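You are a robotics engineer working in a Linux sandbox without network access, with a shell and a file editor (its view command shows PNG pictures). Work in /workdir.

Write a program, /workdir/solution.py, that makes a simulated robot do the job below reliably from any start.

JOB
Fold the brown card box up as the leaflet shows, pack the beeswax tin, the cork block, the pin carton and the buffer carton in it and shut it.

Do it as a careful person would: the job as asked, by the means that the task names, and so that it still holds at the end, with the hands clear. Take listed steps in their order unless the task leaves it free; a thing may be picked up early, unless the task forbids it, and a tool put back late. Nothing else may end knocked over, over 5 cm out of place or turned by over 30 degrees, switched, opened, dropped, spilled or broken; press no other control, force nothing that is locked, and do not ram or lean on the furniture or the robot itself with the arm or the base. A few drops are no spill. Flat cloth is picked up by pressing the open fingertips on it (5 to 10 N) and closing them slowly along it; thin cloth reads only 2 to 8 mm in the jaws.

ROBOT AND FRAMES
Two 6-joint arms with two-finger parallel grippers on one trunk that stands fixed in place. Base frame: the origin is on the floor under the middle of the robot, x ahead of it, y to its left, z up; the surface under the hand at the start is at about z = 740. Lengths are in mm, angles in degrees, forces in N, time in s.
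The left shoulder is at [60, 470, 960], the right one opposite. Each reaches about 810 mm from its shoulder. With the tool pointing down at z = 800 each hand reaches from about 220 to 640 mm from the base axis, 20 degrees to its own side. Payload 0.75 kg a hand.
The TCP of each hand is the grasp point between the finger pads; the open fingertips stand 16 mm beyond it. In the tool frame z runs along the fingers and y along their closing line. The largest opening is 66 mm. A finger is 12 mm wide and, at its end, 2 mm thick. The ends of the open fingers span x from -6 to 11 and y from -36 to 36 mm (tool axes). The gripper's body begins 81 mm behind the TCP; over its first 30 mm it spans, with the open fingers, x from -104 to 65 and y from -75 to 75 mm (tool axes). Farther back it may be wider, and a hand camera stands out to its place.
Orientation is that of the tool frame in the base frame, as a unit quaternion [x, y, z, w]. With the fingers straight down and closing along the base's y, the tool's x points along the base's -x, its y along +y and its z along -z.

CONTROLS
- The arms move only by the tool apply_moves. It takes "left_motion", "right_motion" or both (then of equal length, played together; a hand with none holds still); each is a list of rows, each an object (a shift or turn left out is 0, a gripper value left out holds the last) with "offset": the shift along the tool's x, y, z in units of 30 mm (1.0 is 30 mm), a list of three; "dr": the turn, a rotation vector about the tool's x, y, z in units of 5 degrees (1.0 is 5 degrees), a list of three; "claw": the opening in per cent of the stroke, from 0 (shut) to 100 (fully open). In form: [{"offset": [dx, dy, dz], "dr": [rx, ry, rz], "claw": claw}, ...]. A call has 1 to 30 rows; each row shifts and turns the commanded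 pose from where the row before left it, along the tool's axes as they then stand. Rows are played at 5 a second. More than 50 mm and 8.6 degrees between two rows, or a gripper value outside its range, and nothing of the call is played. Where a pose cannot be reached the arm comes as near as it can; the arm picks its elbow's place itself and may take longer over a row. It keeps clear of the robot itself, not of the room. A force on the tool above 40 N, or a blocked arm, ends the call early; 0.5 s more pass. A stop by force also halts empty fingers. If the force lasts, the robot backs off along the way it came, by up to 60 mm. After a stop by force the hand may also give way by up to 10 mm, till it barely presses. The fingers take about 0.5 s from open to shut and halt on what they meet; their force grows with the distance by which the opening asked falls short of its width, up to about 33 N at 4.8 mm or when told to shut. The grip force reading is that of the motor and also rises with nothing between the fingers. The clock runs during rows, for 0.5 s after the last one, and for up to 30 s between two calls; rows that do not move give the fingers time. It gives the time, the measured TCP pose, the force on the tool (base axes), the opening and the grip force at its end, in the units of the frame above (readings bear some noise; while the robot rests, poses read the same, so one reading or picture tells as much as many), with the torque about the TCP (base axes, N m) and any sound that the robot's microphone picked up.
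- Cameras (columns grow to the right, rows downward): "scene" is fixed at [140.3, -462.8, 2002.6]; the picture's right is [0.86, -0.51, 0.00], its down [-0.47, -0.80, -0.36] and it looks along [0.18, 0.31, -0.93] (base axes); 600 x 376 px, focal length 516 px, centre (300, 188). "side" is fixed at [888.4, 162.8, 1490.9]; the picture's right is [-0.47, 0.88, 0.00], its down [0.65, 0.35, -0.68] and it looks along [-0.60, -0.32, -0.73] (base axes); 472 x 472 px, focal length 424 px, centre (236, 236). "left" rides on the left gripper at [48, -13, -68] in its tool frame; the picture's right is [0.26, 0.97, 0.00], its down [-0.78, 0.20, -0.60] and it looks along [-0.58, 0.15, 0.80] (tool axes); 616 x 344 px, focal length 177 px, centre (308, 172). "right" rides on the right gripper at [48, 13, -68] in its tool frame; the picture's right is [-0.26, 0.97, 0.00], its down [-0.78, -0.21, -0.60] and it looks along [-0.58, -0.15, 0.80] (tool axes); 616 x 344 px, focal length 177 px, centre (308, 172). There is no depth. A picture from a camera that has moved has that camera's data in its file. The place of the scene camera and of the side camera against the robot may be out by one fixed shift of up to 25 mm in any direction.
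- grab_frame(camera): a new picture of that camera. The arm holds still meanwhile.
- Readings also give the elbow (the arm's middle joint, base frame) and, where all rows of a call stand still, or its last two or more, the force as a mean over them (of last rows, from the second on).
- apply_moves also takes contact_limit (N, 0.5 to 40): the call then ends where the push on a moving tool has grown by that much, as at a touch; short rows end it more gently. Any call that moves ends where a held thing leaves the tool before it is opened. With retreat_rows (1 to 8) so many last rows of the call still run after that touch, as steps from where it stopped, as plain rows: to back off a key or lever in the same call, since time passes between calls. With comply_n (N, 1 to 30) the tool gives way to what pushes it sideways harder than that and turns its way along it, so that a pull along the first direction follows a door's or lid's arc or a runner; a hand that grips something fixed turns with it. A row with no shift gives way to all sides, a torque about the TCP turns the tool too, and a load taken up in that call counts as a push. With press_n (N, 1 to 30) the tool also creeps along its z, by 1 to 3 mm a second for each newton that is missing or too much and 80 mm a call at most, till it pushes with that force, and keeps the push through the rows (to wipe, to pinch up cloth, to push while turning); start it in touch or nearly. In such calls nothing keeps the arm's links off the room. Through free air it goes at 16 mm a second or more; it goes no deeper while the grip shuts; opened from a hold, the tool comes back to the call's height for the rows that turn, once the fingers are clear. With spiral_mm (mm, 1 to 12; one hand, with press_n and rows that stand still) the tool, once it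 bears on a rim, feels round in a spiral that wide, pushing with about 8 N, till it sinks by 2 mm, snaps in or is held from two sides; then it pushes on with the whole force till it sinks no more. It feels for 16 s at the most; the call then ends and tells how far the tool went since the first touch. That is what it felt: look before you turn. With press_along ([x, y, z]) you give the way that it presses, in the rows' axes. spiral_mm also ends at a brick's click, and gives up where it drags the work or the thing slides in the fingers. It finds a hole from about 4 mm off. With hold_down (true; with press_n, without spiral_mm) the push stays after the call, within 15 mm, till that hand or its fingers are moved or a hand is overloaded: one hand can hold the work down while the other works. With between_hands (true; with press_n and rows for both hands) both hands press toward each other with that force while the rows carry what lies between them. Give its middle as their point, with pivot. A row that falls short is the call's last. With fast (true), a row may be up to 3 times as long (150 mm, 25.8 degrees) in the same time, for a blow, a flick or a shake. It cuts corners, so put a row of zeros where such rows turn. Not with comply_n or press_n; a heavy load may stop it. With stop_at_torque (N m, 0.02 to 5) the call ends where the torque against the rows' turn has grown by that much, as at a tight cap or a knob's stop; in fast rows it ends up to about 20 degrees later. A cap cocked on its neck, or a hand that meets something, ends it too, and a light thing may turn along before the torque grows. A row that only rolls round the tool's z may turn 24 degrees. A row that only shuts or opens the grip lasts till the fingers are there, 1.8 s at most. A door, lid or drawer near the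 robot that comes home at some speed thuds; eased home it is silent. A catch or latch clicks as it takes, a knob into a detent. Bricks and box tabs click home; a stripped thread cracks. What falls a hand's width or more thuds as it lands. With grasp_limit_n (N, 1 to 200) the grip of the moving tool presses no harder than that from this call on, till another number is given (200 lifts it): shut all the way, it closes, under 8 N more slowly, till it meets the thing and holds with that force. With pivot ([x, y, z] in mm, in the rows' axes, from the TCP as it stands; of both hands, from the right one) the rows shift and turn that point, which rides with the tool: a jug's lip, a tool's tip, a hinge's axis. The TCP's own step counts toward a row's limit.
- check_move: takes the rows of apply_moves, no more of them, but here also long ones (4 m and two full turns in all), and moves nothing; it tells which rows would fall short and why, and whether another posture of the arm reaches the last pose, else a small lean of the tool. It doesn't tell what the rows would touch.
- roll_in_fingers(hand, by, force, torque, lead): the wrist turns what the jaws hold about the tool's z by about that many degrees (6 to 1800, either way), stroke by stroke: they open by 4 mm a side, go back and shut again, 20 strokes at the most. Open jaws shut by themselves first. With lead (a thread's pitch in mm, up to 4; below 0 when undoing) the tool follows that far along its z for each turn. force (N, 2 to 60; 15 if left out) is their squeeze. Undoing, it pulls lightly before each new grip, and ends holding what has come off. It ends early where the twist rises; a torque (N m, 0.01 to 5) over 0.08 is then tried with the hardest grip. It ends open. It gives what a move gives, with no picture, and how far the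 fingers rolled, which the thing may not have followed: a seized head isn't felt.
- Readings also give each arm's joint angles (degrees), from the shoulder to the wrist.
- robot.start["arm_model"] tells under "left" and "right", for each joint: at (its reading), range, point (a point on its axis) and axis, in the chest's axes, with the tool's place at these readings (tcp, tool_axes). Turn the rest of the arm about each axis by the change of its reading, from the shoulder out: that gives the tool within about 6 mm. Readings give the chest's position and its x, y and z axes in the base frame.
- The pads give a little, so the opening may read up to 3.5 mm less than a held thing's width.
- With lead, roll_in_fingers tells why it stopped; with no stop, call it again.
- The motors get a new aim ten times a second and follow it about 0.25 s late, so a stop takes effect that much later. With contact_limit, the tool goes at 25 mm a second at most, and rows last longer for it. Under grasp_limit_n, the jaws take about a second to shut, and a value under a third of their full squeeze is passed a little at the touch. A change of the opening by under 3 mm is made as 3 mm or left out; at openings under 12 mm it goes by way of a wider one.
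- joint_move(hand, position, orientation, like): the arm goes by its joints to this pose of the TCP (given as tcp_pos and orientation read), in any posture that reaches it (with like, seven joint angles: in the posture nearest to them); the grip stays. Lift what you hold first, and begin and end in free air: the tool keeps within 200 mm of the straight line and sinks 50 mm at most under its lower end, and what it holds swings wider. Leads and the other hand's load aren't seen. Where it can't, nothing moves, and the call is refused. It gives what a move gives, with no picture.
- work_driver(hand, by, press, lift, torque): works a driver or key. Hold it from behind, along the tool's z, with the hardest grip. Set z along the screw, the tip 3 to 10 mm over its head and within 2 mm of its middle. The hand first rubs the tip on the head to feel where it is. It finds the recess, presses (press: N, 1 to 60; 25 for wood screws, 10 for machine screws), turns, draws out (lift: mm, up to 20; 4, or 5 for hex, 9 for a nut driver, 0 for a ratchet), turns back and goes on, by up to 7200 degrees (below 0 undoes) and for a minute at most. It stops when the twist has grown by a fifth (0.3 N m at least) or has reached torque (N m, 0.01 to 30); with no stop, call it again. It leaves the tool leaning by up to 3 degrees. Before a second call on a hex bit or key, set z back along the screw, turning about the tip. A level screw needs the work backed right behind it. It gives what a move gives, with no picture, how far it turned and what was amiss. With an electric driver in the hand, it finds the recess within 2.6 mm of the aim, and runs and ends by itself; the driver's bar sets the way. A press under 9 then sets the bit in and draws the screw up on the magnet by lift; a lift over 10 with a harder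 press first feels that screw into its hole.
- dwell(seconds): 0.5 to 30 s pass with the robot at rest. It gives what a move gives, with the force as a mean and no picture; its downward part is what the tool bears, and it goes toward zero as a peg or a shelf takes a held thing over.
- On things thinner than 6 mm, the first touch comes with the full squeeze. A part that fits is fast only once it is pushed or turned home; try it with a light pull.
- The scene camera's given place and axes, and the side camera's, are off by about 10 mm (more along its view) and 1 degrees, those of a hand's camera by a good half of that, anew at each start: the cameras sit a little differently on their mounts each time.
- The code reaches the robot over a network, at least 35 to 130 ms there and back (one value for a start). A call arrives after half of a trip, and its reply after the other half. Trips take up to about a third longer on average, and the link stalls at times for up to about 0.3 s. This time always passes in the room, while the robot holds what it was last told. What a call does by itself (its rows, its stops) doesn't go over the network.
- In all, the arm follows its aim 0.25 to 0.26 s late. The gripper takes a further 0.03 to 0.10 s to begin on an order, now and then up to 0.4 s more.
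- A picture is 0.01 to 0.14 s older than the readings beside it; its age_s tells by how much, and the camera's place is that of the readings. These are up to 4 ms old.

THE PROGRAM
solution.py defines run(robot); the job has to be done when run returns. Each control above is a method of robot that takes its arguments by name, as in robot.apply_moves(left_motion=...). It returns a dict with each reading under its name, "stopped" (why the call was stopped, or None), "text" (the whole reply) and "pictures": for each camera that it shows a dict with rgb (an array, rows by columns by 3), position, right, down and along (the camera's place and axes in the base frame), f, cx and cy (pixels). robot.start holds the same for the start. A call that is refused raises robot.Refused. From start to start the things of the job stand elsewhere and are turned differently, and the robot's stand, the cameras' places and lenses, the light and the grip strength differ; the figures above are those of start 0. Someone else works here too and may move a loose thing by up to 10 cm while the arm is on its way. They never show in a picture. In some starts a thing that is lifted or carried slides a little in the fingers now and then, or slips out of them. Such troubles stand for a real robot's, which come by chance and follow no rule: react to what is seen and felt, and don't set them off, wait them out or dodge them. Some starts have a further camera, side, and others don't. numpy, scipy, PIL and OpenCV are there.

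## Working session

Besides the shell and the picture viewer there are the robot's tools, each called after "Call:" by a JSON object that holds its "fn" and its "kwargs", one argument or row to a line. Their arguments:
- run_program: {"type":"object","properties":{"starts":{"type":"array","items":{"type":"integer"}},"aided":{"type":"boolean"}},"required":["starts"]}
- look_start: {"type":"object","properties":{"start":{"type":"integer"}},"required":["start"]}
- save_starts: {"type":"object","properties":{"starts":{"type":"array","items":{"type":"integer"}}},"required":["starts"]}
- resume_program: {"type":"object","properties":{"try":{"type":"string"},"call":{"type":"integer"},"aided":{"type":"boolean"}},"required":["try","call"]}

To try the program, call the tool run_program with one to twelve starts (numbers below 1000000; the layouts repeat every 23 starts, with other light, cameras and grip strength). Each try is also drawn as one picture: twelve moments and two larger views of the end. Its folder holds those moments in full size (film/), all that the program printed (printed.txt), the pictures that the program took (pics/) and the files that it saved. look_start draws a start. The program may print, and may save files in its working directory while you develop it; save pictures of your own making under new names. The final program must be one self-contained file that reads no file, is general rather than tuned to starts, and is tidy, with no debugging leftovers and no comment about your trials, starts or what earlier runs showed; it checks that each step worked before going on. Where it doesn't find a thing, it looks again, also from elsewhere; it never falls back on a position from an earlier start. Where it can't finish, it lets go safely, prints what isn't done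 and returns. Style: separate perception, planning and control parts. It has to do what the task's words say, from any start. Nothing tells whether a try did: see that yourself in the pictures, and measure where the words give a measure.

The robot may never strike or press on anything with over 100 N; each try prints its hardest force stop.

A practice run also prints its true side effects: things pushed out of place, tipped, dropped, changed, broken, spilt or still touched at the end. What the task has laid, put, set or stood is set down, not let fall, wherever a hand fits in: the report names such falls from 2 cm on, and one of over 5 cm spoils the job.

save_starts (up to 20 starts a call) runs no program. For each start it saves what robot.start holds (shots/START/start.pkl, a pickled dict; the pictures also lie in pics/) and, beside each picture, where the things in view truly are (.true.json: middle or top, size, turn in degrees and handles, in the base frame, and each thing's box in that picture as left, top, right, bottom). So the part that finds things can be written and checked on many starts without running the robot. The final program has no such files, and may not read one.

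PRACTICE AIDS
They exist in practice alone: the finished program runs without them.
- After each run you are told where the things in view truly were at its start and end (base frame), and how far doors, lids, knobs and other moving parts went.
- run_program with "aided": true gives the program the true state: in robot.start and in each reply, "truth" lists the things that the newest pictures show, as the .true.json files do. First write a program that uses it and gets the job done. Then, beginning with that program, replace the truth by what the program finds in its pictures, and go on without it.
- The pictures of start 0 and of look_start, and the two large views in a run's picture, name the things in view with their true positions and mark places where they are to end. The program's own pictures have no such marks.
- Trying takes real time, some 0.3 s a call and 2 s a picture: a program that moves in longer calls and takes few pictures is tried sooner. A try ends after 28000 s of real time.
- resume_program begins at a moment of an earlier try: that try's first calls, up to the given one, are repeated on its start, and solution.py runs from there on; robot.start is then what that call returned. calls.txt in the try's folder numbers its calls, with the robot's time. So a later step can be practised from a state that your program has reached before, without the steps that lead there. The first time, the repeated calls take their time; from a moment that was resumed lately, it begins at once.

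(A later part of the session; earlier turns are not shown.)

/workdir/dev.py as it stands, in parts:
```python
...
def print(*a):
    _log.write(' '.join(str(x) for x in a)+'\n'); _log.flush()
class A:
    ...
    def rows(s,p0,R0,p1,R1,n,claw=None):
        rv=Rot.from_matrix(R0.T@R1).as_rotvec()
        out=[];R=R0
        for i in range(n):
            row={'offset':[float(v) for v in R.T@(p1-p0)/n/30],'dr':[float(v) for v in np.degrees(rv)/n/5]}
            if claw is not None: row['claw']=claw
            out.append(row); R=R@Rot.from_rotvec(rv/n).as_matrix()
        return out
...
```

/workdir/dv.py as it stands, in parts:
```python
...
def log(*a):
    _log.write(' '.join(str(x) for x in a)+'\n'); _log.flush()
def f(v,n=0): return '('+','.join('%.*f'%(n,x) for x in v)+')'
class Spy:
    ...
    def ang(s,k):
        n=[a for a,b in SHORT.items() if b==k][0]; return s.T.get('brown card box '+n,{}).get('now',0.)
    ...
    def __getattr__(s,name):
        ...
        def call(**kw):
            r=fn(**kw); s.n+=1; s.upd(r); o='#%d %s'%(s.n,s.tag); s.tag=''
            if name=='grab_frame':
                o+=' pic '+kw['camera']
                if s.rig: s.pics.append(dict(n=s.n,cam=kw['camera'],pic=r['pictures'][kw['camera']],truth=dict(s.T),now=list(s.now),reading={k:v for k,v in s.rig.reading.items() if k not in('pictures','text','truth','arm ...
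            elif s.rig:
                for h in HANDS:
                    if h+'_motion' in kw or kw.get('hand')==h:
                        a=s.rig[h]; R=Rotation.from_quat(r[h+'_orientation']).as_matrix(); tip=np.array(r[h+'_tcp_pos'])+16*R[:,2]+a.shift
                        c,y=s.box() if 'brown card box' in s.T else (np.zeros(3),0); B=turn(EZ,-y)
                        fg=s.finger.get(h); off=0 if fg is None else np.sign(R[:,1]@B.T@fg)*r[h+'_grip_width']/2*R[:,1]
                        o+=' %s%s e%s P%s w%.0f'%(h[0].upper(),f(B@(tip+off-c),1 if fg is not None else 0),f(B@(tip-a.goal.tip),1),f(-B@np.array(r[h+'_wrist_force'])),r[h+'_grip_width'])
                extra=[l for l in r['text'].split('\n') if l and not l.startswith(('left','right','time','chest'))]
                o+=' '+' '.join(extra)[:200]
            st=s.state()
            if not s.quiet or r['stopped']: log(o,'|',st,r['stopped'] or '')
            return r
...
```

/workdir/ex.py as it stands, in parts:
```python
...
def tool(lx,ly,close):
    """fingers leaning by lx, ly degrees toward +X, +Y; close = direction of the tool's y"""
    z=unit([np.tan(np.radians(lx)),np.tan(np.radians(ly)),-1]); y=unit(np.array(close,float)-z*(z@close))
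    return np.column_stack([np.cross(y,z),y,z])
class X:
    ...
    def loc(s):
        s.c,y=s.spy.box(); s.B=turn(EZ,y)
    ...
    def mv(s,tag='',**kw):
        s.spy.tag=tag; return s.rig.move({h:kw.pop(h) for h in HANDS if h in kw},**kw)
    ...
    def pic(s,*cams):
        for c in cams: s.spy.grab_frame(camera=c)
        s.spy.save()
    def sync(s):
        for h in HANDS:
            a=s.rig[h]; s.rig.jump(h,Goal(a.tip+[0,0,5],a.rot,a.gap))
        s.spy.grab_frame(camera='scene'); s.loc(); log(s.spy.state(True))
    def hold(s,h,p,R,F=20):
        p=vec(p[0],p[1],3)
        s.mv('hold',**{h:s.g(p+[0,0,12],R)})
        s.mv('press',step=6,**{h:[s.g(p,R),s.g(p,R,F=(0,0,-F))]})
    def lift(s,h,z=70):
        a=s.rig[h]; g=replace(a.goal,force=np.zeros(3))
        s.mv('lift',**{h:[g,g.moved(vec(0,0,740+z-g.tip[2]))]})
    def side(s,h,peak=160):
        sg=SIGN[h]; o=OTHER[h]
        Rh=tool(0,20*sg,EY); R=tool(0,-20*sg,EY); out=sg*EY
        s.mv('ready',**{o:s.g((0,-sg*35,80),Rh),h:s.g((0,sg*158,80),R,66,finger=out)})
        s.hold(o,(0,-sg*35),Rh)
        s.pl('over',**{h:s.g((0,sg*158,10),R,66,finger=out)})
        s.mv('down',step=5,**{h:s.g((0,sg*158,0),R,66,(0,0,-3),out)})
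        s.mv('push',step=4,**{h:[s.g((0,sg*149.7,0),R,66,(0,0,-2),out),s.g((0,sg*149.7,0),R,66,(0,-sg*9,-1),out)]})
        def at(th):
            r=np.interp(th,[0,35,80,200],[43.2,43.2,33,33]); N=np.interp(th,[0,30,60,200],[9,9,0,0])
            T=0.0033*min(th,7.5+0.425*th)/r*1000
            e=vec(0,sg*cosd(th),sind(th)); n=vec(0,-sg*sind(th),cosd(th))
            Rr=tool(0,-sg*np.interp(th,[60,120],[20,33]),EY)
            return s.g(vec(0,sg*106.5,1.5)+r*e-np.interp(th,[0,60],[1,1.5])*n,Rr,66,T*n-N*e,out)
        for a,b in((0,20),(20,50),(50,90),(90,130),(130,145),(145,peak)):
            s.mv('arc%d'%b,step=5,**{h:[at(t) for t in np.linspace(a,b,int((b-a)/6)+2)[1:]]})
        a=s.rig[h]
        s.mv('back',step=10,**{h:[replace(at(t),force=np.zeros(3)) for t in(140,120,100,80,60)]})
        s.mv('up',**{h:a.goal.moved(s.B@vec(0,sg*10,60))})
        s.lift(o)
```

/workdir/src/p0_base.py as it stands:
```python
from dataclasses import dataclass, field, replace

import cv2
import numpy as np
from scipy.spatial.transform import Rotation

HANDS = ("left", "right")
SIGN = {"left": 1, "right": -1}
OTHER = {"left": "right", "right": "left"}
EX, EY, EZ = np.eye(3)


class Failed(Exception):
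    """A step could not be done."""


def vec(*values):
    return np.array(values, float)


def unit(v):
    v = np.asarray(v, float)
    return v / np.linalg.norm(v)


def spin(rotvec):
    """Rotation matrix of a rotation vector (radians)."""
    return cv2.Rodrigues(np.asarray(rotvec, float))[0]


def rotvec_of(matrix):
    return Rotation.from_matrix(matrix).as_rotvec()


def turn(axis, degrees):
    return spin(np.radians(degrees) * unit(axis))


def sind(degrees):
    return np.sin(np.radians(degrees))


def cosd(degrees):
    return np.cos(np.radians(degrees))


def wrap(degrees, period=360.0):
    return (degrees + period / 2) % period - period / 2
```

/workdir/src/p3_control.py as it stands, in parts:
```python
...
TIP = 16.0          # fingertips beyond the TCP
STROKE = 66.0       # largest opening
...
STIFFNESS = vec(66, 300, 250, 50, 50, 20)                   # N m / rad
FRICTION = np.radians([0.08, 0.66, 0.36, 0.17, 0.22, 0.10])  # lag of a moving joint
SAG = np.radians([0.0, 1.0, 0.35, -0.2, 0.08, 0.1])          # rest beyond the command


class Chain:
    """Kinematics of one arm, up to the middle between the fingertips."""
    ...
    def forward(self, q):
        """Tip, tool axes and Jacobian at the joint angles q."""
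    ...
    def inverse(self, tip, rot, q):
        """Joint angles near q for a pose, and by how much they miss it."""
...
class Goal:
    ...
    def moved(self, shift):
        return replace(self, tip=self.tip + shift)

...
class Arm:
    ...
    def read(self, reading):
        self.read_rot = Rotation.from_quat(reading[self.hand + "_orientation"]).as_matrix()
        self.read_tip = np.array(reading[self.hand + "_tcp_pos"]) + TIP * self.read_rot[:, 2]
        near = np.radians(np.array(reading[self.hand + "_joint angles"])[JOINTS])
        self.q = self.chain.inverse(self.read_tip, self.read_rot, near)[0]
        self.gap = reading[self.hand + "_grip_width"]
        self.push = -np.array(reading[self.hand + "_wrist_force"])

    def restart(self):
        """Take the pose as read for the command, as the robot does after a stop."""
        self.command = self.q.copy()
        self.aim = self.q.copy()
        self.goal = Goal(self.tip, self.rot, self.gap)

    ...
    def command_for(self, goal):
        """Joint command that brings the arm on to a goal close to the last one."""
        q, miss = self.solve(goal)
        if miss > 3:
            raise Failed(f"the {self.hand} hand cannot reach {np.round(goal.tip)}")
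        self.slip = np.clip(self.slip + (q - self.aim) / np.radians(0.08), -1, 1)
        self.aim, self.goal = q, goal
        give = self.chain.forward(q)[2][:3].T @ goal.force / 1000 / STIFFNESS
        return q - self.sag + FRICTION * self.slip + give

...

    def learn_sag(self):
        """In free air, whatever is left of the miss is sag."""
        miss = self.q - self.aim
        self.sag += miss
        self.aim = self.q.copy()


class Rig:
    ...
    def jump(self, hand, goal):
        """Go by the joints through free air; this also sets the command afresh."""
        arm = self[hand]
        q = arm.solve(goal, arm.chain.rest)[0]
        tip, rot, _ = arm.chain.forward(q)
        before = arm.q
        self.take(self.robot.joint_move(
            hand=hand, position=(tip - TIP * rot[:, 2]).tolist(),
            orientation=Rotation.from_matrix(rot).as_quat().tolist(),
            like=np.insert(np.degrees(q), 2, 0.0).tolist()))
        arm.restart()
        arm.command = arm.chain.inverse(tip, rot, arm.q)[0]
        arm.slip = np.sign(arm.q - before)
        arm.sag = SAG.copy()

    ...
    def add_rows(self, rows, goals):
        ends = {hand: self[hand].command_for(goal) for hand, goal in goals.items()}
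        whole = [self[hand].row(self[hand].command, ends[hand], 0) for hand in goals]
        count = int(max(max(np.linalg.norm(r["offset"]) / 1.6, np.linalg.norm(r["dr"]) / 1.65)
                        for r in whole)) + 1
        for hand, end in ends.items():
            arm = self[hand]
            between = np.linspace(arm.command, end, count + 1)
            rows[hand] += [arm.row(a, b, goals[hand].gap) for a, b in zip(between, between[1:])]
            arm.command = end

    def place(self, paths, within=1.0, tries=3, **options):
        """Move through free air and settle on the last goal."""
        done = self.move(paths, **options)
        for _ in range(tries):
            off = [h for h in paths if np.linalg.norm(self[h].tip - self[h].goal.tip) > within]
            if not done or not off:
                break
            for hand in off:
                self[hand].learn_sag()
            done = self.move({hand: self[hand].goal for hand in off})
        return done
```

```bash
cd /workdir && head -c 1500 runs/012_start2/calls.txt; cat runs/012_start2/log.txt; cat > an4.py <<'EOF'
import sys,glob,pickle; sys.path.insert(0,'src')
from p3_control import *
np.set_printoptions(precision=2,suppress=True,linewidth=200)
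d=sorted(glob.glob('runs/012*'))[-1]
m,rec=pickle.load(open(d+'/rec.pkl','rb'))
h='right'
ch=Chain(m[h],vec(0,0,960))
for r in rec[::2]:
    r=r[h]; tip,R,J=ch.forward(r['q']); Jw=J[:3]-np.cross(J[3:].T,130*R[:,2]).T
    e=r['q']-(r['c']+SAG-FRICTION*r['s']); print(np.degrees(e),r['s'].astype(int),(J@e)[:3].round(1),(-Jw[2,1]/1000).round(2),r['F'])
EOF
python3 an4.py
```

```text
1 0.8 s joint_move
2 1.6 s joint_move
3 1.7 s grab_frame
4 4.0 s apply_moves
5 8.9 s apply_moves
6 13.1 s apply_moves
7 16.4 s apply_moves
8 20.2 s apply_moves
9 23.7 s apply_moves
10 26.0 s apply_moves
11 29.2 s apply_moves
12 31.0 s apply_moves
13 34.7 s apply_moves
14 37.8 s apply_moves
15 41.2 s apply_moves
16 45.5 s apply_moves
17 48.3 s apply_moves
18 52.6 s apply_moves
19 55.6 s apply_moves
20 58.7 s apply_moves
21 62.2 s apply_moves
22 64.8 s apply_moves
23 66.2 s apply_moves
24 69.9 s apply_moves
25 73.8 s apply_moves
26 77.0 s apply_moves
27 82.7 s apply_moves
28 84.8 s apply_moves
29 87.8 s apply_moves
30 89.6 s apply_moves
31 92.9 s apply_moves
32 96.7 s apply_moves
33 100.0 s apply_moves
34 103.2 s apply_moves
35 105.3 s apply_moves
36 108.0 s apply_moves
37 110.8 s apply_moves
38 116.9 s apply_moves
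39 118.7 s apply_moves
40 121.4 s apply_moves
41 123.7 s apply_moves
42 126.5 s apply_moves
43 128.5 s apply_moves
44 131.0 s apply_moves
45 133.2 s apply_moves
46 136.1 s apply_moves
47 138.1 s apply_moves
48 140.9 s apply_moves
49 146.4 s apply_moves
50 150.2 s apply_moves
51 153.6 s apply_moves
52 157.4 s apply_moves
53 161.9 s apply_moves
54 165.2 s apply_moves
55 168.6 s apply_moves
56 171.5 s apply_moves
57 175.7 s apply_moves
58 178.5 s apply_moves
59 181.0 s apply_moves
60 185.6 s apply_moves
61 187.5 s apply_moves
62 190.7 s apply_moves
63 192.8 s apply_moves
64 195.9 s apply_moves
65 198.7 s apply_moves
66 202.3 s apply_moves
67 204.2 s apply_moves
68 207.0box=389,21,741/y-6/t0 LS=0 RS=0 LFE=0 RFE=0 LBE=0 RBE=0 FW=0 WT=0 IW=0
[ 0.09  0.36 -0.44  0.09  0.37  0.05] [ 1  1 -1  1  1  1] [-0.6  1.1 -0.7] 0.49 [3.6 3.2 0.6]
[-0.06  0.54 -0.82  0.1   0.82  0.38] [ 1  1 -1  1  1 -1] [-0.3 -0.8 -1.6] 0.61 [4.  7.1 0.6]
[-0.06 -0.41  1.26  0.39 -0.63  0.  ] [ 1  1 -1 -1  1 -1] [-1.7 -1.1 -2.5] 0.58 [4.9 7.2 0.7]
[ 0.    0.5   0.34  0.32 -0.38 -0.08] [-1 -1  1 -1 -1 -1] [-1.2 -0.3 -6.9] 0.55 [-4.2 -6.1  0.5]
[-0.13  0.02 -0.17 -0.04  0.28 -0.09] [ 1 -1  1 -1 -1  1] [ 0.9 -0.5  0.4] 0.4 [-2.2 -3.   0.3]
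[-0.06 -0.47  0.52 -0.02 -0.32 -0.19] [-1  1 -1  1  1 -1] [-1.3 -0.7  0.5] 0.35 [ 3.2  0.3 -0.7]
[-0.08 -0.39  0.31  0.01 -0.07 -0.25] [-1  1 -1  0 -1  1] [-0.8 -0.6  1.6] 0.43 [ 3.2  0.7 -1.2]
[-0.12 -0.39  0.36  0.06 -0.11 -0.2 ] [ 1  1 -1 -1  1  1] [-1.  -0.7  1.1] 0.39 [ 3.6 -0.5  0.3]
[-0.13 -0.54  0.39  0.13  0.16  0.36] [-1  1 -1  1  1 -1] [-1.9 -0.5  2.1] 0.37 [ 4.3  1.6 -0.4]
[ 0.28 -0.52 -0.35 -0.21  0.31  0.12] [-1 -1 -1 -1  1  1] [0.8 0.6 3.5] 0.28 [0.3 0.1 1.5]
[-0.14  0.29 -0.13  0.11  0.   -0.2 ] [ 1  1 -1  1 -1  1] [ 1.1 -0.2 -1.9] 0.53 [3.2 4.3 0.4]
[-0.08  0.27 -0.29  0.01  0.43  0.13] [ 1  1 -1 -1  1 -1] [ 0.3 -0.9 -1. ] 0.53 [2.8 5.1 0.3]
[-0.26  0.58 -0.48  0.17 -0.04 -0.15] [ 1 -1  1 -1 -1 -1] [ 2.2  0.8 -2.7] 0.49 [-2.7 -5.6  1.2]
[-0.13  0.22 -0.5   0.09  0.44  0.21] [ 1  1 -1  1 -1 -1] [ 1.  -0.3  0.4] 0.59 [ 3.6  3.1 -0.1]
[ 0.1  -0.17  0.45  0.21 -0.23  0.15] [ 1  1 -1 -1  1  1] [-2.1  0.  -0.7] 0.52 [ 3.   3.9 -0.9]
[ 0.22 -0.61  0.16 -0.09 -0.15  0.49] [-1  1 -1  1  1 -1] [-0.1  0.8  2.3] 0.32 [3.1 0.2 0.5]
[ 0.1  -0.63  0.48 -0.37  0.05  0.56] [-1  1 -1  1  1 -1] [-2.3 -0.3  2.2] 0.43 [4.  0.1 0.6]
[ 0.22 -0.82 -0.54 -0.09  0.84  0.65] [ 1 -1  1 -1 -1 -1] [0.8 1.2 6. ] 0.25 [-3.9 -1.4  0.5]
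[-0.16 -0.49  0.35  0.15  0.14 -0.13] [-1  1 -1  1 -1  1] [-1.5 -0.6  2.4] 0.44 [ 4.2 -0.1 -0.7]
[-0.34 -0.38  0.08  0.23  0.32 -0.14] [ 1  1 -1 -1  1 -1] [-0.6 -1.   2. ] 0.31 [3.7 0.8 0.1]
[ 0.24  0.18 -0.37 -0.06  0.75  0.27] [ 1  1 -1  1  1  1] [-2.9  0.7 -0.3] 0.57 [ 4.8  5.  -0.4]
[ 0.1   0.12 -0.2  -0.31  0.57  0.44] [-1  1 -1  1  1  1] [-1.4 -0.6 -1. ] 0.57 [ 2.4  3.2 -0.9]
[-0.18  0.34 -0.35  0.18  0.39 -0.1 ] [ 1  1 -1 -1  1  1] [ 0.4 -1.3 -1.6] 0.6 [ 6.3  6.1 -0.2]
[ 0.18  0.16 -0.24 -0.45  0.46  0.52] [ 1 -1  1 -1 -1  1] [-1.4 -0.1 -0.8] 0.47 [-3.8 -5.5  1.7]
[ 0.12  0.56 -0.43 -0.26  0.15  0.64] [-1 -1  1  1 -1  1] [ 0.4  1.  -2.9] 0.49 [-4.  -3.5  1.1]
[ 0.36 -0.44  0.07 -0.49  0.05  0.89] [-1  1 -1  1 -1 -1] [-0.5  0.7  2.1] 0.36 [ 4.2 -0.3 -0.4]
[-0.24 -0.45 -0.32 -0.02  0.27 -0.09] [ 1 -1  1 -1  1 -1] [ 1.7 -0.8  3.6] 0.26 [-3.2 -0.6 -0.1]
[ 0.35 -0.54  0.01  0.02  0.07  0.59] [-1  1  1  1  1 -1] [0.  1.7 2.5] 0.28 [-0.8 -0.  -0.8]
[ 0.24 -0.83  0.05 -0.15  0.17  0.49] [ 1 -1  1 -1 -1 -1] [0.4 0.9 3.6] 0.27 [-3.5 -0.6  0.6]
[ 0.05 -0.94 -0.29 -0.11  0.35  0.49] [ 1 -1  1  1  1  0] [1.7 0.4 5.5] 0.28 [-3.9 -0.7  1. ]
[-0.02 -0.11  0.18 -0.28 -0.01 -0.  ] [ 1  1 -1  1 -1  1] [ 0.2 -1.3 -0.4] 0.52 [ 1.3  3.1 -1.5]
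[ 0.15  0.65 -0.73  0.14  0.64  0.14] [ 1 -1  1 -1  1  1] [-0.9  1.6 -1.9] 0.46 [-2.6 -5.1  0.6]
[ 0.08  0.46 -0.76  0.02  0.74  0.38] [ 1  1 -1  1  1  1] [-1.2  0.4 -0.8] 0.58 [6.  5.2 1.5]
[-0.01 -1.2   2.32 -0.04 -0.72  0.11] [-1  1 -1  1  1 -1] [-2.  -2.8 -0.5] 0.6 [6.7 5.5 2. ]
[ 0.13  0.34  0.39 -0.15 -0.22  0.25] [-1 -1  1 -1 -1 -1] [-1.5 -0.3 -5.4] 0.56 [-7.8 -5.3 -0.7]
```

```bash
cd /workdir && python3 - <<'EOF'
s=open('src/p3_control.py').read()
s=s.replace('''FRICTION = np.radians([0.08, 0.66, 0.36, 0.17, 0.22, 0.10])  # lag of a moving joint
SAG = np.radians([0.0, 1.0, 0.35, -0.2, 0.08, 0.1])          # rest beyond the command
''','''FRICTION = np.radians([0.09, 0.22, 0.42, 0.17, 0.20, 0.15])  # lag of a moving joint
SAG = np.radians([0.0, -0.3, 0.4, -0.1, 0.1, 0.0])           # rest beyond the command
FRICTION_BY_REACH = np.radians([0, 1.3, 0, 0, 0, 0]) / 1000  # more of both for each mm
SAG_BY_REACH = np.radians([0, 2.8, 0, 0, 0, 0]) / 1000
''')
s=s.replace('''        self.command = self.q.copy()
        self.aim = self.q.copy()
''','''        self.command = (self.read_tip - TIP * self.read_rot[:, 2], self.read_rot)
        self.aim = self.q.copy()
''')
a=s.index('        give = self.chain.forward(q)'); b=s.index('    def learn_sag')
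s=s[:a]+'''        jac = self.chain.forward(q)[2]
        reach = abs(jac[2, 1] - np.cross(jac[3:, 1], 130 * goal.rot[:, 2])[2])
        give = jac[:3].T @ goal.force / 1000 / STIFFNESS
        lag = (FRICTION + reach * FRICTION_BY_REACH) * self.slip
        tip, rot, _ = self.chain.forward(q - self.sag - reach * SAG_BY_REACH + lag + give)
        return tip - TIP * rot[:, 2], rot

    def way_to(self, command):
        """Shift and turn, in the units of a row, from the last command to this one."""
        position, rot = self.command
        return (rot.T @ (command[0] - position) / 30,
                np.degrees(rotvec_of(rot.T @ command[1])) / 5)

    def row(self, command, part, gap):
        """A row that goes the given part of the way to a command."""
        offset, swing = (np.round(part * v, 2) for v in self.way_to(command))
        position, rot = self.command
        self.command = position + rot @ offset * 30, rot @ spin(np.radians(swing * 5))
        return {"offset": offset.tolist(), "dr": swing.tolist(),
                "claw": float(np.clip(100 * gap / STROKE, 0, 100))}

'''+s[b:]
s=s.replace("arm.command = arm.chain.inverse(tip, rot, arm.q)[0]","arm.command = tip - TIP * rot[:, 2], rot")
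a=s.index('        whole = [self'); b=s.index('    def place')
s=s[:a]+'''        longest = max(np.linalg.norm(v) for h in goals for v in self[h].way_to(ends[h]))
        for left in range(int(longest / 1.6) + 1, 0, -1):
            for hand, end in ends.items():
                rows[hand].append(self[hand].row(end, 1 / left, goals[hand].gap))

'''+s[b:]
s=s.replace('''        miss = self.q - self.aim
        self.sag += miss
        self.aim = self.q.copy()
''','''        self.sag += 0.6 * (self.q - self.aim)
''')
open('src/p3_control.py','w').write(s)
EOF
cat > solution.py <<'EOF'
import sys; sys.path.insert(0,'/workdir')
from ex import *
def trial(x,h,tilt,lean=0,X0=0,edge=149.7):
    sg=SIGN[h]; out=sg*EY; R=tool(lean,-tilt*sg,EY); a=x.rig[h]; x.loc(); k='LS' if sg>0 else 'RS'
    x.mv('over',**{h:[x.g((X0,sg*(edge+8),30),R,66,finger=out),x.g((X0,sg*(edge+8),10),R,66,finger=out)]}); a.learn_sag()
    x.mv('down',step=6,**{h:[x.g((X0,sg*(edge+8),-1),R,66,(0,0,-4),out)]})
    z0=a.tip[2]; g=a.goal; g=replace(g,tip=vec(g.tip[0],g.tip[1],z0)); N=13
    x.mv('push',step=3,**{h:[replace(g.moved(x.B@(-8*out)),force=x.B@vec(0,0,-3)),replace(g.moved(x.B@(-8*out)),force=x.B@vec(0,-sg*N,-2))]})
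    g=a.goal; p0=a.tip.copy(); o='%s tilt %d lean %d z0 %.1f P%s:'%(h,tilt,lean,z0-33*sind(tilt)-740,f(x.B.T@a.push))
    for n in (13,10,8,6,4,2):
        x.mv(step=2,**{h:replace(g.moved(vec(0,0,7)),force=x.B@vec(0,-sg*n,2.5))})
        o+=' [%s dz%.1f %.1f]'%(f(x.B.T@a.push),a.tip[2]-p0[2],x.spy.ang(k))
        if x.spy.ang(k)<0.5 and a.tip[2]-p0[2]>2: break
    log(o)
    x.mv('off',**{h:[replace(a.goal,force=np.zeros(3)),x.g((X0,sg*(edge+10),25),R,66,finger=out)]})
def run(robot):
    x=X(robot); x.spy.quiet=True; x.sync()
    for h in HANDS:
        sg=SIGN[h]; o=OTHER[h]; x.loc()
        Rh=tool(0,20*sg,EY); R=tool(0,-20*sg,EY); out=sg*EY
        x.mv('ready',**{o:x.g((0,-sg*45,80),Rh),h:x.g((0,sg*158,80),R,66,finger=out)})
        x.hold(o,(0,-sg*45),Rh,22)
        for t,l in((6,0),(13,0),(20,0),(28,0),(36,0),(13,-20)): trial(x,h,t,l)
        x.lift(o)
EOF
```

```text
(no output)
```

Call:
{"fn": "run_program", "kwargs": {
  "starts": [19],
  "aided": true
}}

```text
start 19: the program ran to its end; ended at 121 s after 106 calls; force stops 0; side effects: none; picture: runs/013_start19/film.png
truly, at the start (base frame, mm): brown card box middle [401.0, 5.0, 741.0], turned -92.0 degrees; beeswax tin middle [466.0, 332.0, 758.0], turned 50.0 degrees; brown card box inside top [403.0, 5.0, 743.0], turned -92.0 degrees; cork block middle [530.0, 278.0, 758.0], turned 58.0 degrees; pin carton middle [435.0, -262.0, 758.0], turned 54.0 degrees; buffer carton middle [507.0, -305.0, 758.0], turned 65.0 degrees; brown card box left front ear middle [321.0, 136.0, 741.0], turned to -0.0 degrees (shut 90.0, open 0.0); brown card box left side middle [406.0, 133.0, 741.0], turned to 0.0 degrees (shut 90.0, open 0.0); brown card box right front ear middle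 [311.0, -120.0, 741.0], turned to -0.0 degrees (shut 90.0, open 0.0); brown card box front wall middle [318.0, 8.0, 741.0], turned to -0.0 degrees (shut 90.0, open 0.0); brown card box right side middle [397.0, -123.0, 741.0], turned to 0.0 degrees (shut 90.0, open 0.0); brown card box wall top middle [293.0, 9.0, 741.0], turned to -0.0 degrees (shut 90.0, open 0.0); brown card box inner wall middle [269.0, 10.0, 741.0], turned to -0.0 degrees (shut 90.0, open 0.0); brown card box left back ear middle [488.0, 130.0, 741.0], turned to 0.0 degrees (shut 90.0, open 0.0); brown card box right back ear middle [479.0, -126.0, 741.0], turned to 0.0 degrees (shut 90.0, open 0.0); brown card box back wall middle [484.0, 2.0, 741.0], turned to -0.0 degrees (shut 90.0, open 0.0)
truly, at the end (base frame, mm): brown card box middle [408.0, 3.0, 741.0], turned -93.0 degrees; beeswax tin middle [466.0, 332.0, 758.0], turned 50.0 degrees; brown card box inside top [410.0, 3.0, 743.0], turned -93.0 degrees; cork block middle [530.0, 278.0, 758.0], turned 58.0 degrees; pin carton middle [435.0, -262.0, 758.0], turned 54.0 degrees; buffer carton middle [507.0, -305.0, 758.0], turned 65.0 degrees; brown card box right side middle [402.0, -125.0, 742.0], turned to 0.2 degrees (shut 90.0, open 0.0); brown card box right back ear middle [485.0, -128.0, 742.0], turned to 0.3 degrees (shut 90.0, open 0.0); brown card box left side middle [414.0, 131.0, 742.0], turned to 0.7 degrees (shut 90.0, open 0.0); brown card box right front ear middle [317.0, -121.0, 742.0], turned to 0.0 degrees (shut 90.0, open 0.0); brown card box front wall middle [325.0, 7.0, 742.0], turned to 0.1 degrees (shut 90.0, open 0.0); brown card box back wall middle [491.0, -1.0, 742.0], turned to 0.1 degrees (shut 90.0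, open 0.0); brown card box left front ear middle [329.0, 135.0, 742.0], turned to -0.0 degrees (shut 90.0, open 0.0); brown card box left back ear middle [496.0, 127.0, 742.0], turned to 0.2 degrees (shut 90.0, open 0.0); brown card box wall top middle [300.0, 8.0, 742.0], turned to -0.0 degrees (shut 90.0, open 0.0); brown card box inner wall middle [276.0, 9.0, 742.0], turned to -0.0 degrees (shut 90.0, open 0.0)
truly, parts that move: brown card box left front ear turns from 90 (shut) to 0 (open) degrees: -0 at the start, -0 to -0 on the way, -0 at the end; brown card box left side turns from 90 (shut) to 0 (open) degrees: 0 at the start, 0 to 9.4 on the way, 0.7 at the end; brown card box right front ear turns from 90 (shut) to 0 (open) degrees: -0 at the start, -0 to -0 on the way, 0 at the end; brown card box front wall turns from 90 (shut) to 0 (open) degrees: -0 at the start, -0 to 0.1 on the way, 0.1 at the end; brown card box right side turns from 90 (shut) to 0 (open) degrees: 0 at the start, 0 to 9.5 on the way, 0.2 at the end; brown card box wall top turns from 90 (shut) to 0 (open) degrees: -0 at the start, -0 to -0 on the way, -0 at the end; brown card box inner wall turns from 90 (shut) to 0 (open) degrees: -0 at the start, -0 to -0 on the way, -0 at the end; brown card box left back ear turns from 90 (shut) to 0 (open) degrees: 0 at the start, 0 to 0.2 on the way, 0.2 at the end
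```

```bash
cd /workdir && ./L
```

```text
box=401,5,741/y-2/t0 LS=0 RS=0 LFE=0 RFE=0 LBE=0 RBE=0 FW=0 WT=0 IW=0 BW=0
left tilt 6 lean 0 z0 -0.1 P(4,-16,-11): [(0,-14,5) dz4.3 5.2] [(-0,-9,4) dz5.8 7.0] [(-3,-6,4) dz6.3 7.8] [(-2,-5,4) dz6.3 8.2] [(0,1,2) dz11.3 0.5] [(-4,3,2) dz12.3 0.5]
left tilt 13 lean 0 z0 1.4 P(2,-16,-10): [(0,-15,4) dz5.1 6.4] [(-1,-10,3) dz5.5 7.1] [(-2,-7,4) dz5.8 7.7] [(-2,-4,5) dz6.9 8.8] [(0,-3,4) dz7.2 9.0] [(-1,0,2) dz11.4 0.2]
left tilt 20 lean 0 z0 3.2 P(6,-18,-6): [(-2,-13,4) dz5.7 7.2] [(-2,-10,4) dz6.1 7.7] [(-1,-6,4) dz6.5 8.1] [(1,-6,5) dz7.1 9.1] [(-0,-4,5) dz7.4 9.4] [(-1,-0,2) dz11.6 0.1]
left tilt 28 lean 0 z0 4.1 P(-0,0,1): [(-1,1,3) dz7.4 0.0]
left tilt 36 lean 0 z0 4.1 P(1,-1,1): [(-0,1,2) dz6.2 0.0]
left tilt 13 lean -20 z0 0.8 P(4,-16,-7): [(-2,-11,3) dz4.7 5.7] [(-1,-7,4) dz5.2 6.4] [(-1,-5,4) dz5.8 7.3] [(-3,-3,5) dz6.1 7.7] [(-4,-1,4) dz6.5 7.9] [(-0,1,3) dz8.8 0.7]
right tilt 6 lean 0 z0 -1.3 P(3,13,-5): [(1,11,3) dz5.0 6.3] [(-1,7,5) dz6.4 8.1] [(-1,-1,2) dz12.5 0.1]
right tilt 13 lean 0 z0 -0.1 P(5,14,-3): [(1,11,3) dz6.4 7.6] [(2,6,4) dz7.5 9.4] [(1,4,4) dz7.7 9.5] [(0,0,2) dz14.2 0.0]
right tilt 20 lean 0 z0 0.6 P(2,12,-3): [(-1,10,4) dz7.0 8.6] [(1,7,4) dz7.4 9.0] [(-1,-3,2) dz14.8 0.1]
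right tilt 28 lean 0 z0 -0.6 P(2,16,-6): [(-2,10,3) dz6.9 8.7] [(1,10,3) dz7.1 9.1] [(-1,6,4) dz7.3 9.3] [(1,-0,4) dz10.6 0.1]
right tilt 36 lean 0 z0 -3.3 P(1,15,-6): [(-6,1,4) dz7.4 2.4] [(-2,-2,3) dz13.0 0.3]
right tilt 13 lean -20 z0 -6.2 P(3,13,-6): [(-3,9,4) dz4.7 5.6] [(-2,5,4) dz5.6 6.9] [(-1,4,4) dz7.1 8.7] [(-4,1,4) dz7.3 8.8] [(-1,-1,3) dz8.5 0.2]
```

```bash
cd /workdir && python3 - <<'EOF'
s=open('ex.py').read()
a=s.index('    def side(s')
s=s[:a]+'''    def scoop(s,h,hinge,out,r,k,top=48,tilt=12,N=11):
        """hinge: point on the hinge (box frame), out: way to the free edge"""
        hinge=vec(hinge[0],hinge[1],0); out=np.array(out,float); a=s.rig[h]; s.spy.finger={h:out}
        R=tool(-tilt*out[0],-tilt*out[1],out if out@EY>=0 else -out); P=hinge+(r+9)*out
        s.mv('over',**{h:[s.g(P+40*EZ,R,66,finger=out),s.g(P+10*EZ,R,66,finger=out)]}); a.learn_sag()
        g=s.g(P-2*EZ,R,66,(0,0,-6),out); s.mv('down',step=6,**{h:g})
        for i in range(3):
            if a.push[2]<-7: break
            g=g.moved(-3*EZ); s.mv('more',**{h:g})
        dz=a.tip[2]-s.g(P,R,66,finger=out).tip[2]; hinge=hinge+dz*EZ; P=P+dz*EZ
        s.mv('push',step=3,**{h:[s.g(P-9*out,R,66,(0,0,-6),out),s.g(P-9*out,R,66,-N*out-5*EZ,out)]})
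        dr=(a.tip-a.goal.tip)@(s.B@out); hinge=hinge+dr*out
        def at(th,f=1):
            e=out*cosd(th)+EZ*sind(th); n=-out*sind(th)+EZ*cosd(th)
            return s.g(hinge+r*e,R,66,f*((1.5+k*min(th,7.5+0.425*th)/r*1000)*n-N*e),out)
        s.mv('arc',step=5,**{h:[at(t) for t in np.linspace(0,top,9)]})
        s.mv('off',step=10,**{h:[at(top,0),at(top,0).moved(s.B@(20*out+10*EZ))]})
    def sweep(s,h,hinge,out,r0,k,peak,stops=(),r=33):
        hinge=vec(hinge[0],hinge[1],1.5); out=np.array(out,float); a=s.rig[h]; s.spy.finger={h:out}
        R=tool(-30*out[0],-30*out[1],out if out@EY>=0 else -out)
        s.mv('over',**{h:[s.g(hinge+(r0+10)*out+25*EZ,R,66,finger=out)]})
        def at(th,f=1):
            e=out*cosd(th)+EZ*sind(th); n=-out*sind(th)+EZ*cosd(th)
            return s.g(hinge+r*e-1.5*n,R,66,f*(k*(7.5+0.425*th)/r*1000*np.clip((th-10)/40,0,1)*n),out)
        s.mv('under',step=6,**{h:[s.g(hinge+(r0+8)*out+3*EZ,R,66,finger=out),at(6)]})
        t0=6
        for b in (*stops,peak):
            s.mv('arc%d'%b,step=6,**{h:[at(t) for t in np.linspace(t0,b,int((b-t0)/10)+2)[1:]]}); t0=b
        s.mv('back',step=12,**{h:[at(t,0) for t in np.linspace(peak,55,5)]+[at(55,0).moved(s.B@(8*out+50*EZ))]})
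        s.spy.finger={}
    def take_hold(s,h,X0=0,Y0=45,F=20):
        sg=SIGN[h]; o=OTHER[h]; Rh=tool(0,20*sg,EY)
        s.mv('ready',**{o:s.g((X0,-sg*Y0,80),Rh),h:s.g((X0,sg*158,80),tool(0,-12*sg,EY),66,finger=sg*EY)})
        s.hold(o,(X0,-sg*Y0),Rh,F)
    def side(s,h,peak=160):
        sg=SIGN[h]; s.take_hold(h)
        s.scoop(h,(0,sg*106.5),sg*EY,43.2,0.0062)
        s.sweep(h,(0,sg*106.5),sg*EY,43.2,0.0062,peak,(90,130,145))
        s.lift(OTHER[h])
    def ear(s,h,fx,gap=8,r=36,z=15):
        sg=SIGN[h]; R=tool(-15 if fx<0 else 0,0,EY); inn=-sg*EY; s.spy.finger={h:inn}
        def at(ph):
            p=vec(fx*(58.3+r*cosd(ph)),sg*(106.5-r*sind(ph)),z)
            return s.g(p,R,np.clip(140-sg*p[1],0,66),finger=inn)
        s.mv('over',**{h:[at(-70).moved(60*EZ)]})
        s.mv('down',**{h:[at(-70)]},step=15)
        s.mv('ear0',**{h:[at(p) for p in range(-55,1,18)]},step=10)
        s.mv('ear90',**{h:[at(p) for p in range(15,91,15)]},step=10)
        s.mv('ear140',**{h:[at(p) for p in range(105,141,17)]},step=10)
        s.mv('pinch',**{h:[s.g((fx*28,sg*104,z),R,gap)]},step=4,rest=3)
        s.mv('open',**{h:[s.g((fx*28,sg*100,z),R,40),s.g((fx*20,sg*100,70),R,40)]},step=15)
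        s.spy.finger={}
'''
open('ex.py','w').write(s)
EOF
cat > solution.py <<'EOF'
import sys; sys.path.insert(0,'/workdir')
from ex import *
def run(robot):
    x=X(robot); x.sync()
    x.side('left'); x.pic('scene','left','right'); x.loc()
    x.side('right',150); x.pic('scene','left','right','side'); x.loc()
    for h in('right','left'):
        x.take_hold(h); x.ear(h,-1); x.lift(OTHER[h]); x.pic('scene','left','right','side'); x.loc()
EOF
sed -i "s/w%.0f'%(h\[0\]/%s'%(h[0]/; s/r\[h+'_grip_width'\])\$/'' if r[h+'_grip_width']>64.5 or r[h+'_grip_width']<1 else 'w%.0f'%r[h+'_grip_width'])/" dv.py; grep -n grip_width dv.py
```

```text
44:                        fg=s.finger.get(h); off=0 if fg is None else np.sign(R[:,1]@B.T@fg)*r[h+'_grip_width']/2*R[:,1]
45:                        o+=' %s%s e%s P%s %s'%(h[0].upper(),f(B@(tip+off-c),1 if fg is not None else 0),f(B@(tip-a.goal.tip),1),f(-B@np.array(r[h+'_wrist_force'])),'' if r[h+'_grip_width']>64.5 or r[h+'_grip_width']<1 else 'w%.0f'%r[h+'_grip_width'])
```

Call:
{"fn": "run_program", "kwargs": {
  "starts": [18],
  "aided": true
}}

```text
start 18: the program ran to its end; ended at 94 s after 73 calls; force stops 1, the hardest at 44 N; side effects: none; picture: runs/014_start18/film.png
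truly, at the start (base frame, mm): brown card box middle [319.0, -54.0, 741.0], turned -85.0 degrees; beeswax tin middle [325.0, 183.0, 758.0], turned 134.0 degrees; brown card box inside top [321.0, -54.0, 743.0], turned -85.0 degrees; cork block middle [385.0, 240.0, 758.0], turned 142.0 degrees; pin carton middle [312.0, -390.0, 758.0], turned 54.0 degrees; buffer carton middle [384.0, -433.0, 758.0], turned 65.0 degrees; brown card box left side middle [308.0, 74.0, 741.0], turned to 0.0 degrees (shut 90.0, open 0.0); brown card box left back ear middle [391.0, 80.0, 741.0], turned to 0.0 degrees (shut 90.0, open 0.0); brown card box left front ear middle [223.0, 67.0, 741.0], turned to -0.0 degrees (shut 90.0, open 0.0); finish goods board middle [360.0, 216.0, 744.0], turned 134.0 degrees; brown card box right side middle [330.0, -182.0, 741.0], turned to 0.0 degrees (shut 90.0, open 0.0); brown card box left lid wing middle [473.0, 77.0, 741.0], turned to 0.0 degrees (shut 90.0, open 0.0); brown card box back wall middle [402.0, -47.0, 741.0], turned to -0.0 degrees (shut 90.0, open 0.0); brown card box right back ear middle [412.0, -174.0, 741.0], turned to 0.0 degrees (shut 90.0, open 0.0); brown card box right front ear middle [245.0, -188.0, 741.0], turned to -0.0 degrees (shut 90.0, open 0.0); brown card box front wall middle [236.0, -61.0, 741.0], turned to -0.0 degrees (shut 90.0, open 0.0)
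truly, at the end (base frame, mm): brown card box middle [320.0, -53.0, 741.0], turned -85.0 degrees; beeswax tin middle [325.0, 183.0, 758.0], turned 134.0 degrees; brown card box inside top [322.0, -53.0, 743.0], turned -85.0 degrees; cork block middle [385.0, 240.0, 758.0], turned 142.0 degrees; pin carton middle [312.0, -390.0, 758.0], turned 54.0 degrees; buffer carton middle [384.0, -433.0, 758.0], turned 65.0 degrees; brown card box left side middle [309.0, 75.0, 742.0], turned to 0.0 degrees (shut 90.0, open 0.0); brown card box left front ear middle [224.0, 67.0, 742.0], turned to 0.0 degrees (shut 90.0, open 0.0); brown card box right side middle [331.0, -181.0, 742.0], turned to 0.1 degrees (shut 90.0, open 0.0); brown card box back wall middle [403.0, -46.0, 742.0], turned to 0.0 degrees (shut 90.0, open 0.0); brown card box front wall middle [237.0, -60.0, 742.0], turned to 0.0 degrees (shut 90.0, open 0.0); brown card box left back ear middle [392.0, 82.0, 742.0], turned to 0.1 degrees (shut 90.0, open 0.0); brown card box right back ear middle [413.0, -173.0, 742.0], turned to 0.1 degrees (shut 90.0, open 0.0); brown card box right front ear middle [246.0, -188.0, 742.0], turned to -0.0 degrees (shut 90.0, open 0.0); brown card box wall top middle [212.0, -62.0, 742.0], turned to -0.0 degrees (shut 90.0, open 0.0); brown card box inner wall middle [188.0, -64.0, 742.0], turned to -0.0 degrees (shut 90.0, open 0.0)
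truly, parts that move: brown card box left side turns from 90 (shut) to 0 (open) degrees: 0 at the start, 0 to 0 on the way, 0 at the end; brown card box left back ear turns from 90 (shut) to 0 (open) degrees: 0 at the start, 0 to 0.1 on the way, 0.1 at the end; brown card box left front ear turns from 90 (shut) to 0 (open) degrees: -0 at the start, -0 to -0 on the way, 0 at the end; brown card box right side turns from 90 (shut) to 0 (open) degrees: 0 at the start, 0 to 0.1 on the way, 0.1 at the end; brown card box left lid wing turns from 90 (shut) to 0 (open) degrees: 0 at the start, 0 to 0 on the way, 0 at the end; brown card box back wall turns from 90 (shut) to 0 (open) degrees: -0 at the start, -0 to 0.1 on the way, 0 at the end; brown card box right back ear turns from 90 (shut) to 0 (open) degrees: 0 at the start, 0 to 0.1 on the way, 0.1 at the end; brown card box right front ear turns from 90 (shut) to 0 (open) degrees: -0 at the start, -0 to -0 on the way, -0 at the end
```

```bash
cd /workdir && ./L | grep -v -e pic -e ready -e hold
```

```text
#1  L(34,141,264) e(-0.9,1.5,-1.8) P(3,-4,2)   | box=319,-54,741/y5/t0 
#2  R(18,-172,290) e(-1.6,-1.3,-0.6) P(3,2,1)   |  
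box=319,-54,741/y5/t0 LS=0 RS=0 LFE=0 RFE=0 LBE=0 RBE=0 FW=0 BW=0 LW=0
#6 press R(-3,-47,1) e(-2.4,-1.1,-1.8) P(1,1,-22)   | box=320,-53,741/y5/t0 
#7 over L(-1.5,157.7,8.3) e(-0.5,-0.0,-1.8) P(0,-0,-2)   |  
#8 down L(-2.8,159.9,-1.2) e(-1.8,2.2,0.7) P(1,-5,-20)   |  
#9 push L(-1.7,153.5,-1.1) e(0.8,4.8,0.2) P(0,-3,-11)  stops so far: 1, the hardest at 44 N stopped in row 6 (left hand): the force on the tool passed its limit at 44 N (the readings are from after the stop); the commanded pose is now the measured one |  stopped in row 6 (left hand): the force on the tool passed its limit at 44 N (the readings are from after the stop); the commanded pose is now the measured one
#10 arc L(-9.2,115.3,45.0) e(-9.3,-18.8,15.6) P(0,-0,1)  stops so far: 1, the hardest at 44 N |  
#11 off L(1.0,154.1,47.6) e(1.6,-0.3,6.7) P(-2,4,2)  stops so far: 1, the hardest at 44 N |  
#12 over L(1.0,160.1,33.7) e(1.5,1.1,6.7) P(-2,3,2)  stops so far: 1, the hardest at 44 N |  
#13 under L(2.3,140.8,11.4) e(3.1,2.2,7.7) P(3,-3,-1)  stops so far: 1, the hardest at 44 N |  
#14 arc90 L(-6.2,97.0,47.7) e(-6.1,-9.7,13.7) P(2,-2,-1)  stops so far: 1, the hardest at 44 N |  
#15 arc130 L(-11.0,80.2,31.8) e(-10.9,-5.3,4.0) P(2,-3,-1)  stops so far: 1, the hardest at 44 N |  
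#16 arc145 L(-11.2,80.1,19.9) e(-11.1,0.4,-2.4) P(1,-3,-1)  stops so far: 1, the hardest at 44 N |  
#17 arc160 L(-12.4,81.6,7.9) e(-12.1,6.0,-7.3) P(1,-3,-1)  stops so far: 1, the hardest at 44 N |  
#18 back L(-1.7,136.3,85.0) e(-1.0,2.4,7.0) P(-1,2,3)  stops so far: 1, the hardest at 44 N |  
#19 lift R(8,-37,92) e(8.9,9.1,22.0) P(1,-0,2)  stops so far: 1, the hardest at 44 N | box=320,-53,742/y5/t0 
#25 press L(-3,52,-1) e(-2.7,7.6,-4.1) P(-4,6,-12)  stops so far: 1, the hardest at 44 N | box=320,-52,741/y5/t0 
#26 over R(9.1,-148.5,26.7) e(9.4,10.7,18.0) P(-1,-1,-0)  stops so far: 1, the hardest at 44 N |  
#27 down R(0.7,-157.6,0.8) e(0.9,1.8,3.0) P(-1,-0,-1)  stops so far: 1, the hardest at 44 N |  
#28 more R(0.6,-157.6,-0.2) e(0.9,1.8,5.0) P(2,4,-11)  stops so far: 1, the hardest at 44 N |  
#29 push R(-2.9,-128.4,8.2) e(-4.0,21.8,9.1) P(-0,-0,2)  stops so far: 1, the hardest at 44 N |  
#30 arc R(-4.1,-89.7,41.6) e(-4.9,24.3,10.8) P(-0,-0,2)  stops so far: 1, the hardest at 44 N |  
#31 off R(2.7,-131.9,49.1) e(2.9,2.3,7.5) P(-2,-3,3)  stops so far: 1, the hardest at 44 N |  
#32 over R(3.0,-157.3,31.9) e(2.8,2.9,5.8) P(1,-0,-1)  stops so far: 1, the hardest at 44 N |  
#33 under R(4.8,-134.7,10.8) e(5.0,5.2,7.9) P(1,2,-1)  stops so far: 1, the hardest at 44 N |  
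#34 arc90 R(-4.7,-89.8,45.8) e(-5.5,18.4,12.1) P(3,2,-1)  stops so far: 1, the hardest at 44 N |  
#35 arc130 R(-7.4,-70.9,33.3) e(-8.1,16.0,6.1) P(2,2,-2)  stops so far: 1, the hardest at 44 N |  
#36 arc145 R(-6.3,-70.6,22.9) e(-6.8,10.3,1.5) P(2,2,-2)  stops so far: 1, the hardest at 44 N |  
#37 arc150 R(-6.7,-69.9,19.7) e(-7.3,9.4,0.6) P(3,2,-2)  stops so far: 1, the hardest at 44 N |  
#38 back R(2.2,-132.8,84.1) e(2.3,2.3,6.8) P(-0,-1,2)  stops so far: 1, the hardest at 44 N |  
#39 lift L(2,43,77) e(1.7,-1.0,6.9) P(-1,1,2)  stops so far: 1, the hardest at 44 N |  
#46 press L(-4,54,-1) e(-4.4,9.1,-4.3) P(-1,1,-14)  stops so far: 1, the hardest at 44 N |  
#47 over R(-65.1,-137.5,82.2) e(5.5,2.8,7.2) P(3,2,-1)  stops so far: 1, the hardest at 44 N |  
#48 down R(-65.3,-136.8,21.0) e(5.3,3.5,6.0) P(0,-1,-2)  stops so far: 1, the hardest at 44 N |  
#49 ear0 R(-87.8,-103.6,21.7) e(6.5,3.5,6.4) P(2,3,-0) w33 stops so far: 1, the hardest at 44 N |  
#50 ear90 R(-52.1,-66.7,21.8) e(5.9,4.2,6.2) P(2,2,-1)  stops so far: 1, the hardest at 44 N |  
#51 ear140 R(-23.8,-78.9,23.0) e(7.2,4.1,7.6) P(3,2,-0) w57 stops so far: 1, the hardest at 44 N |  
#52 pinch R(-20.9,-96.6,22.4) e(7.1,3.1,7.4) P(3,1,-1) w9 stops so far: 1, the hardest at 44 N |  
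#53 open R(-15.1,-77.5,78.4) e(4.8,2.7,8.2) P(-1,-1,2) w40 stops so far: 1, the hardest at 44 N |  
#54 lift L(1,44,78) e(1.6,-1.7,8.4) P(-1,1,2)  stops so far: 1, the hardest at 44 N | box=321,-53,741/y5/t0 
#61 press R(2,-47,2) e(0.8,-1.4,-1.5) P(-2,-3,-12)  stops so far: 1, the hardest at 44 N | box=320,-53,741/y5/t0 
#62 over L(-66.0,140.9,82.6) e(3.6,0.7,7.6) P(1,-3,-1)  stops so far: 1, the hardest at 44 N |  
#63 down L(-68.0,142.9,21.5) e(1.7,2.7,6.5) P(-1,1,-2)  stops so far: 1, the hardest at 44 N |  
#64 ear0 L(-90.6,108.6,22.7) e(2.9,1.7,7.8) P(2,-3,-1) w33 stops so far: 1, the hardest at 44 N |  
#65 ear90 L(-56.2,72.1,21.7) e(1.4,1.3,6.8) P(1,-4,-1)  stops so far: 1, the hardest at 44 N |  
#66 ear140 L(-28.6,84.0,21.6) e(1.9,1.3,6.9) P(2,-4,-1) w57 stops so far: 1, the hardest at 44 N |  
#67 pinch L(-24.3,101.3,21.5) e(2.8,1.3,6.5) P(2,-3,-1) w8 stops so far: 1, the hardest at 44 N |  
#68 open L(-18.6,80.4,77.5) e(0.8,0.5,7.6) P(0,1,2) w40 stops so far: 1, the hardest at 44 N |  
#69 lift R(5,-44,81) e(4.4,1.4,10.9) P(-0,0,2)  stops so far: 1, the hardest at 44 N |  
```

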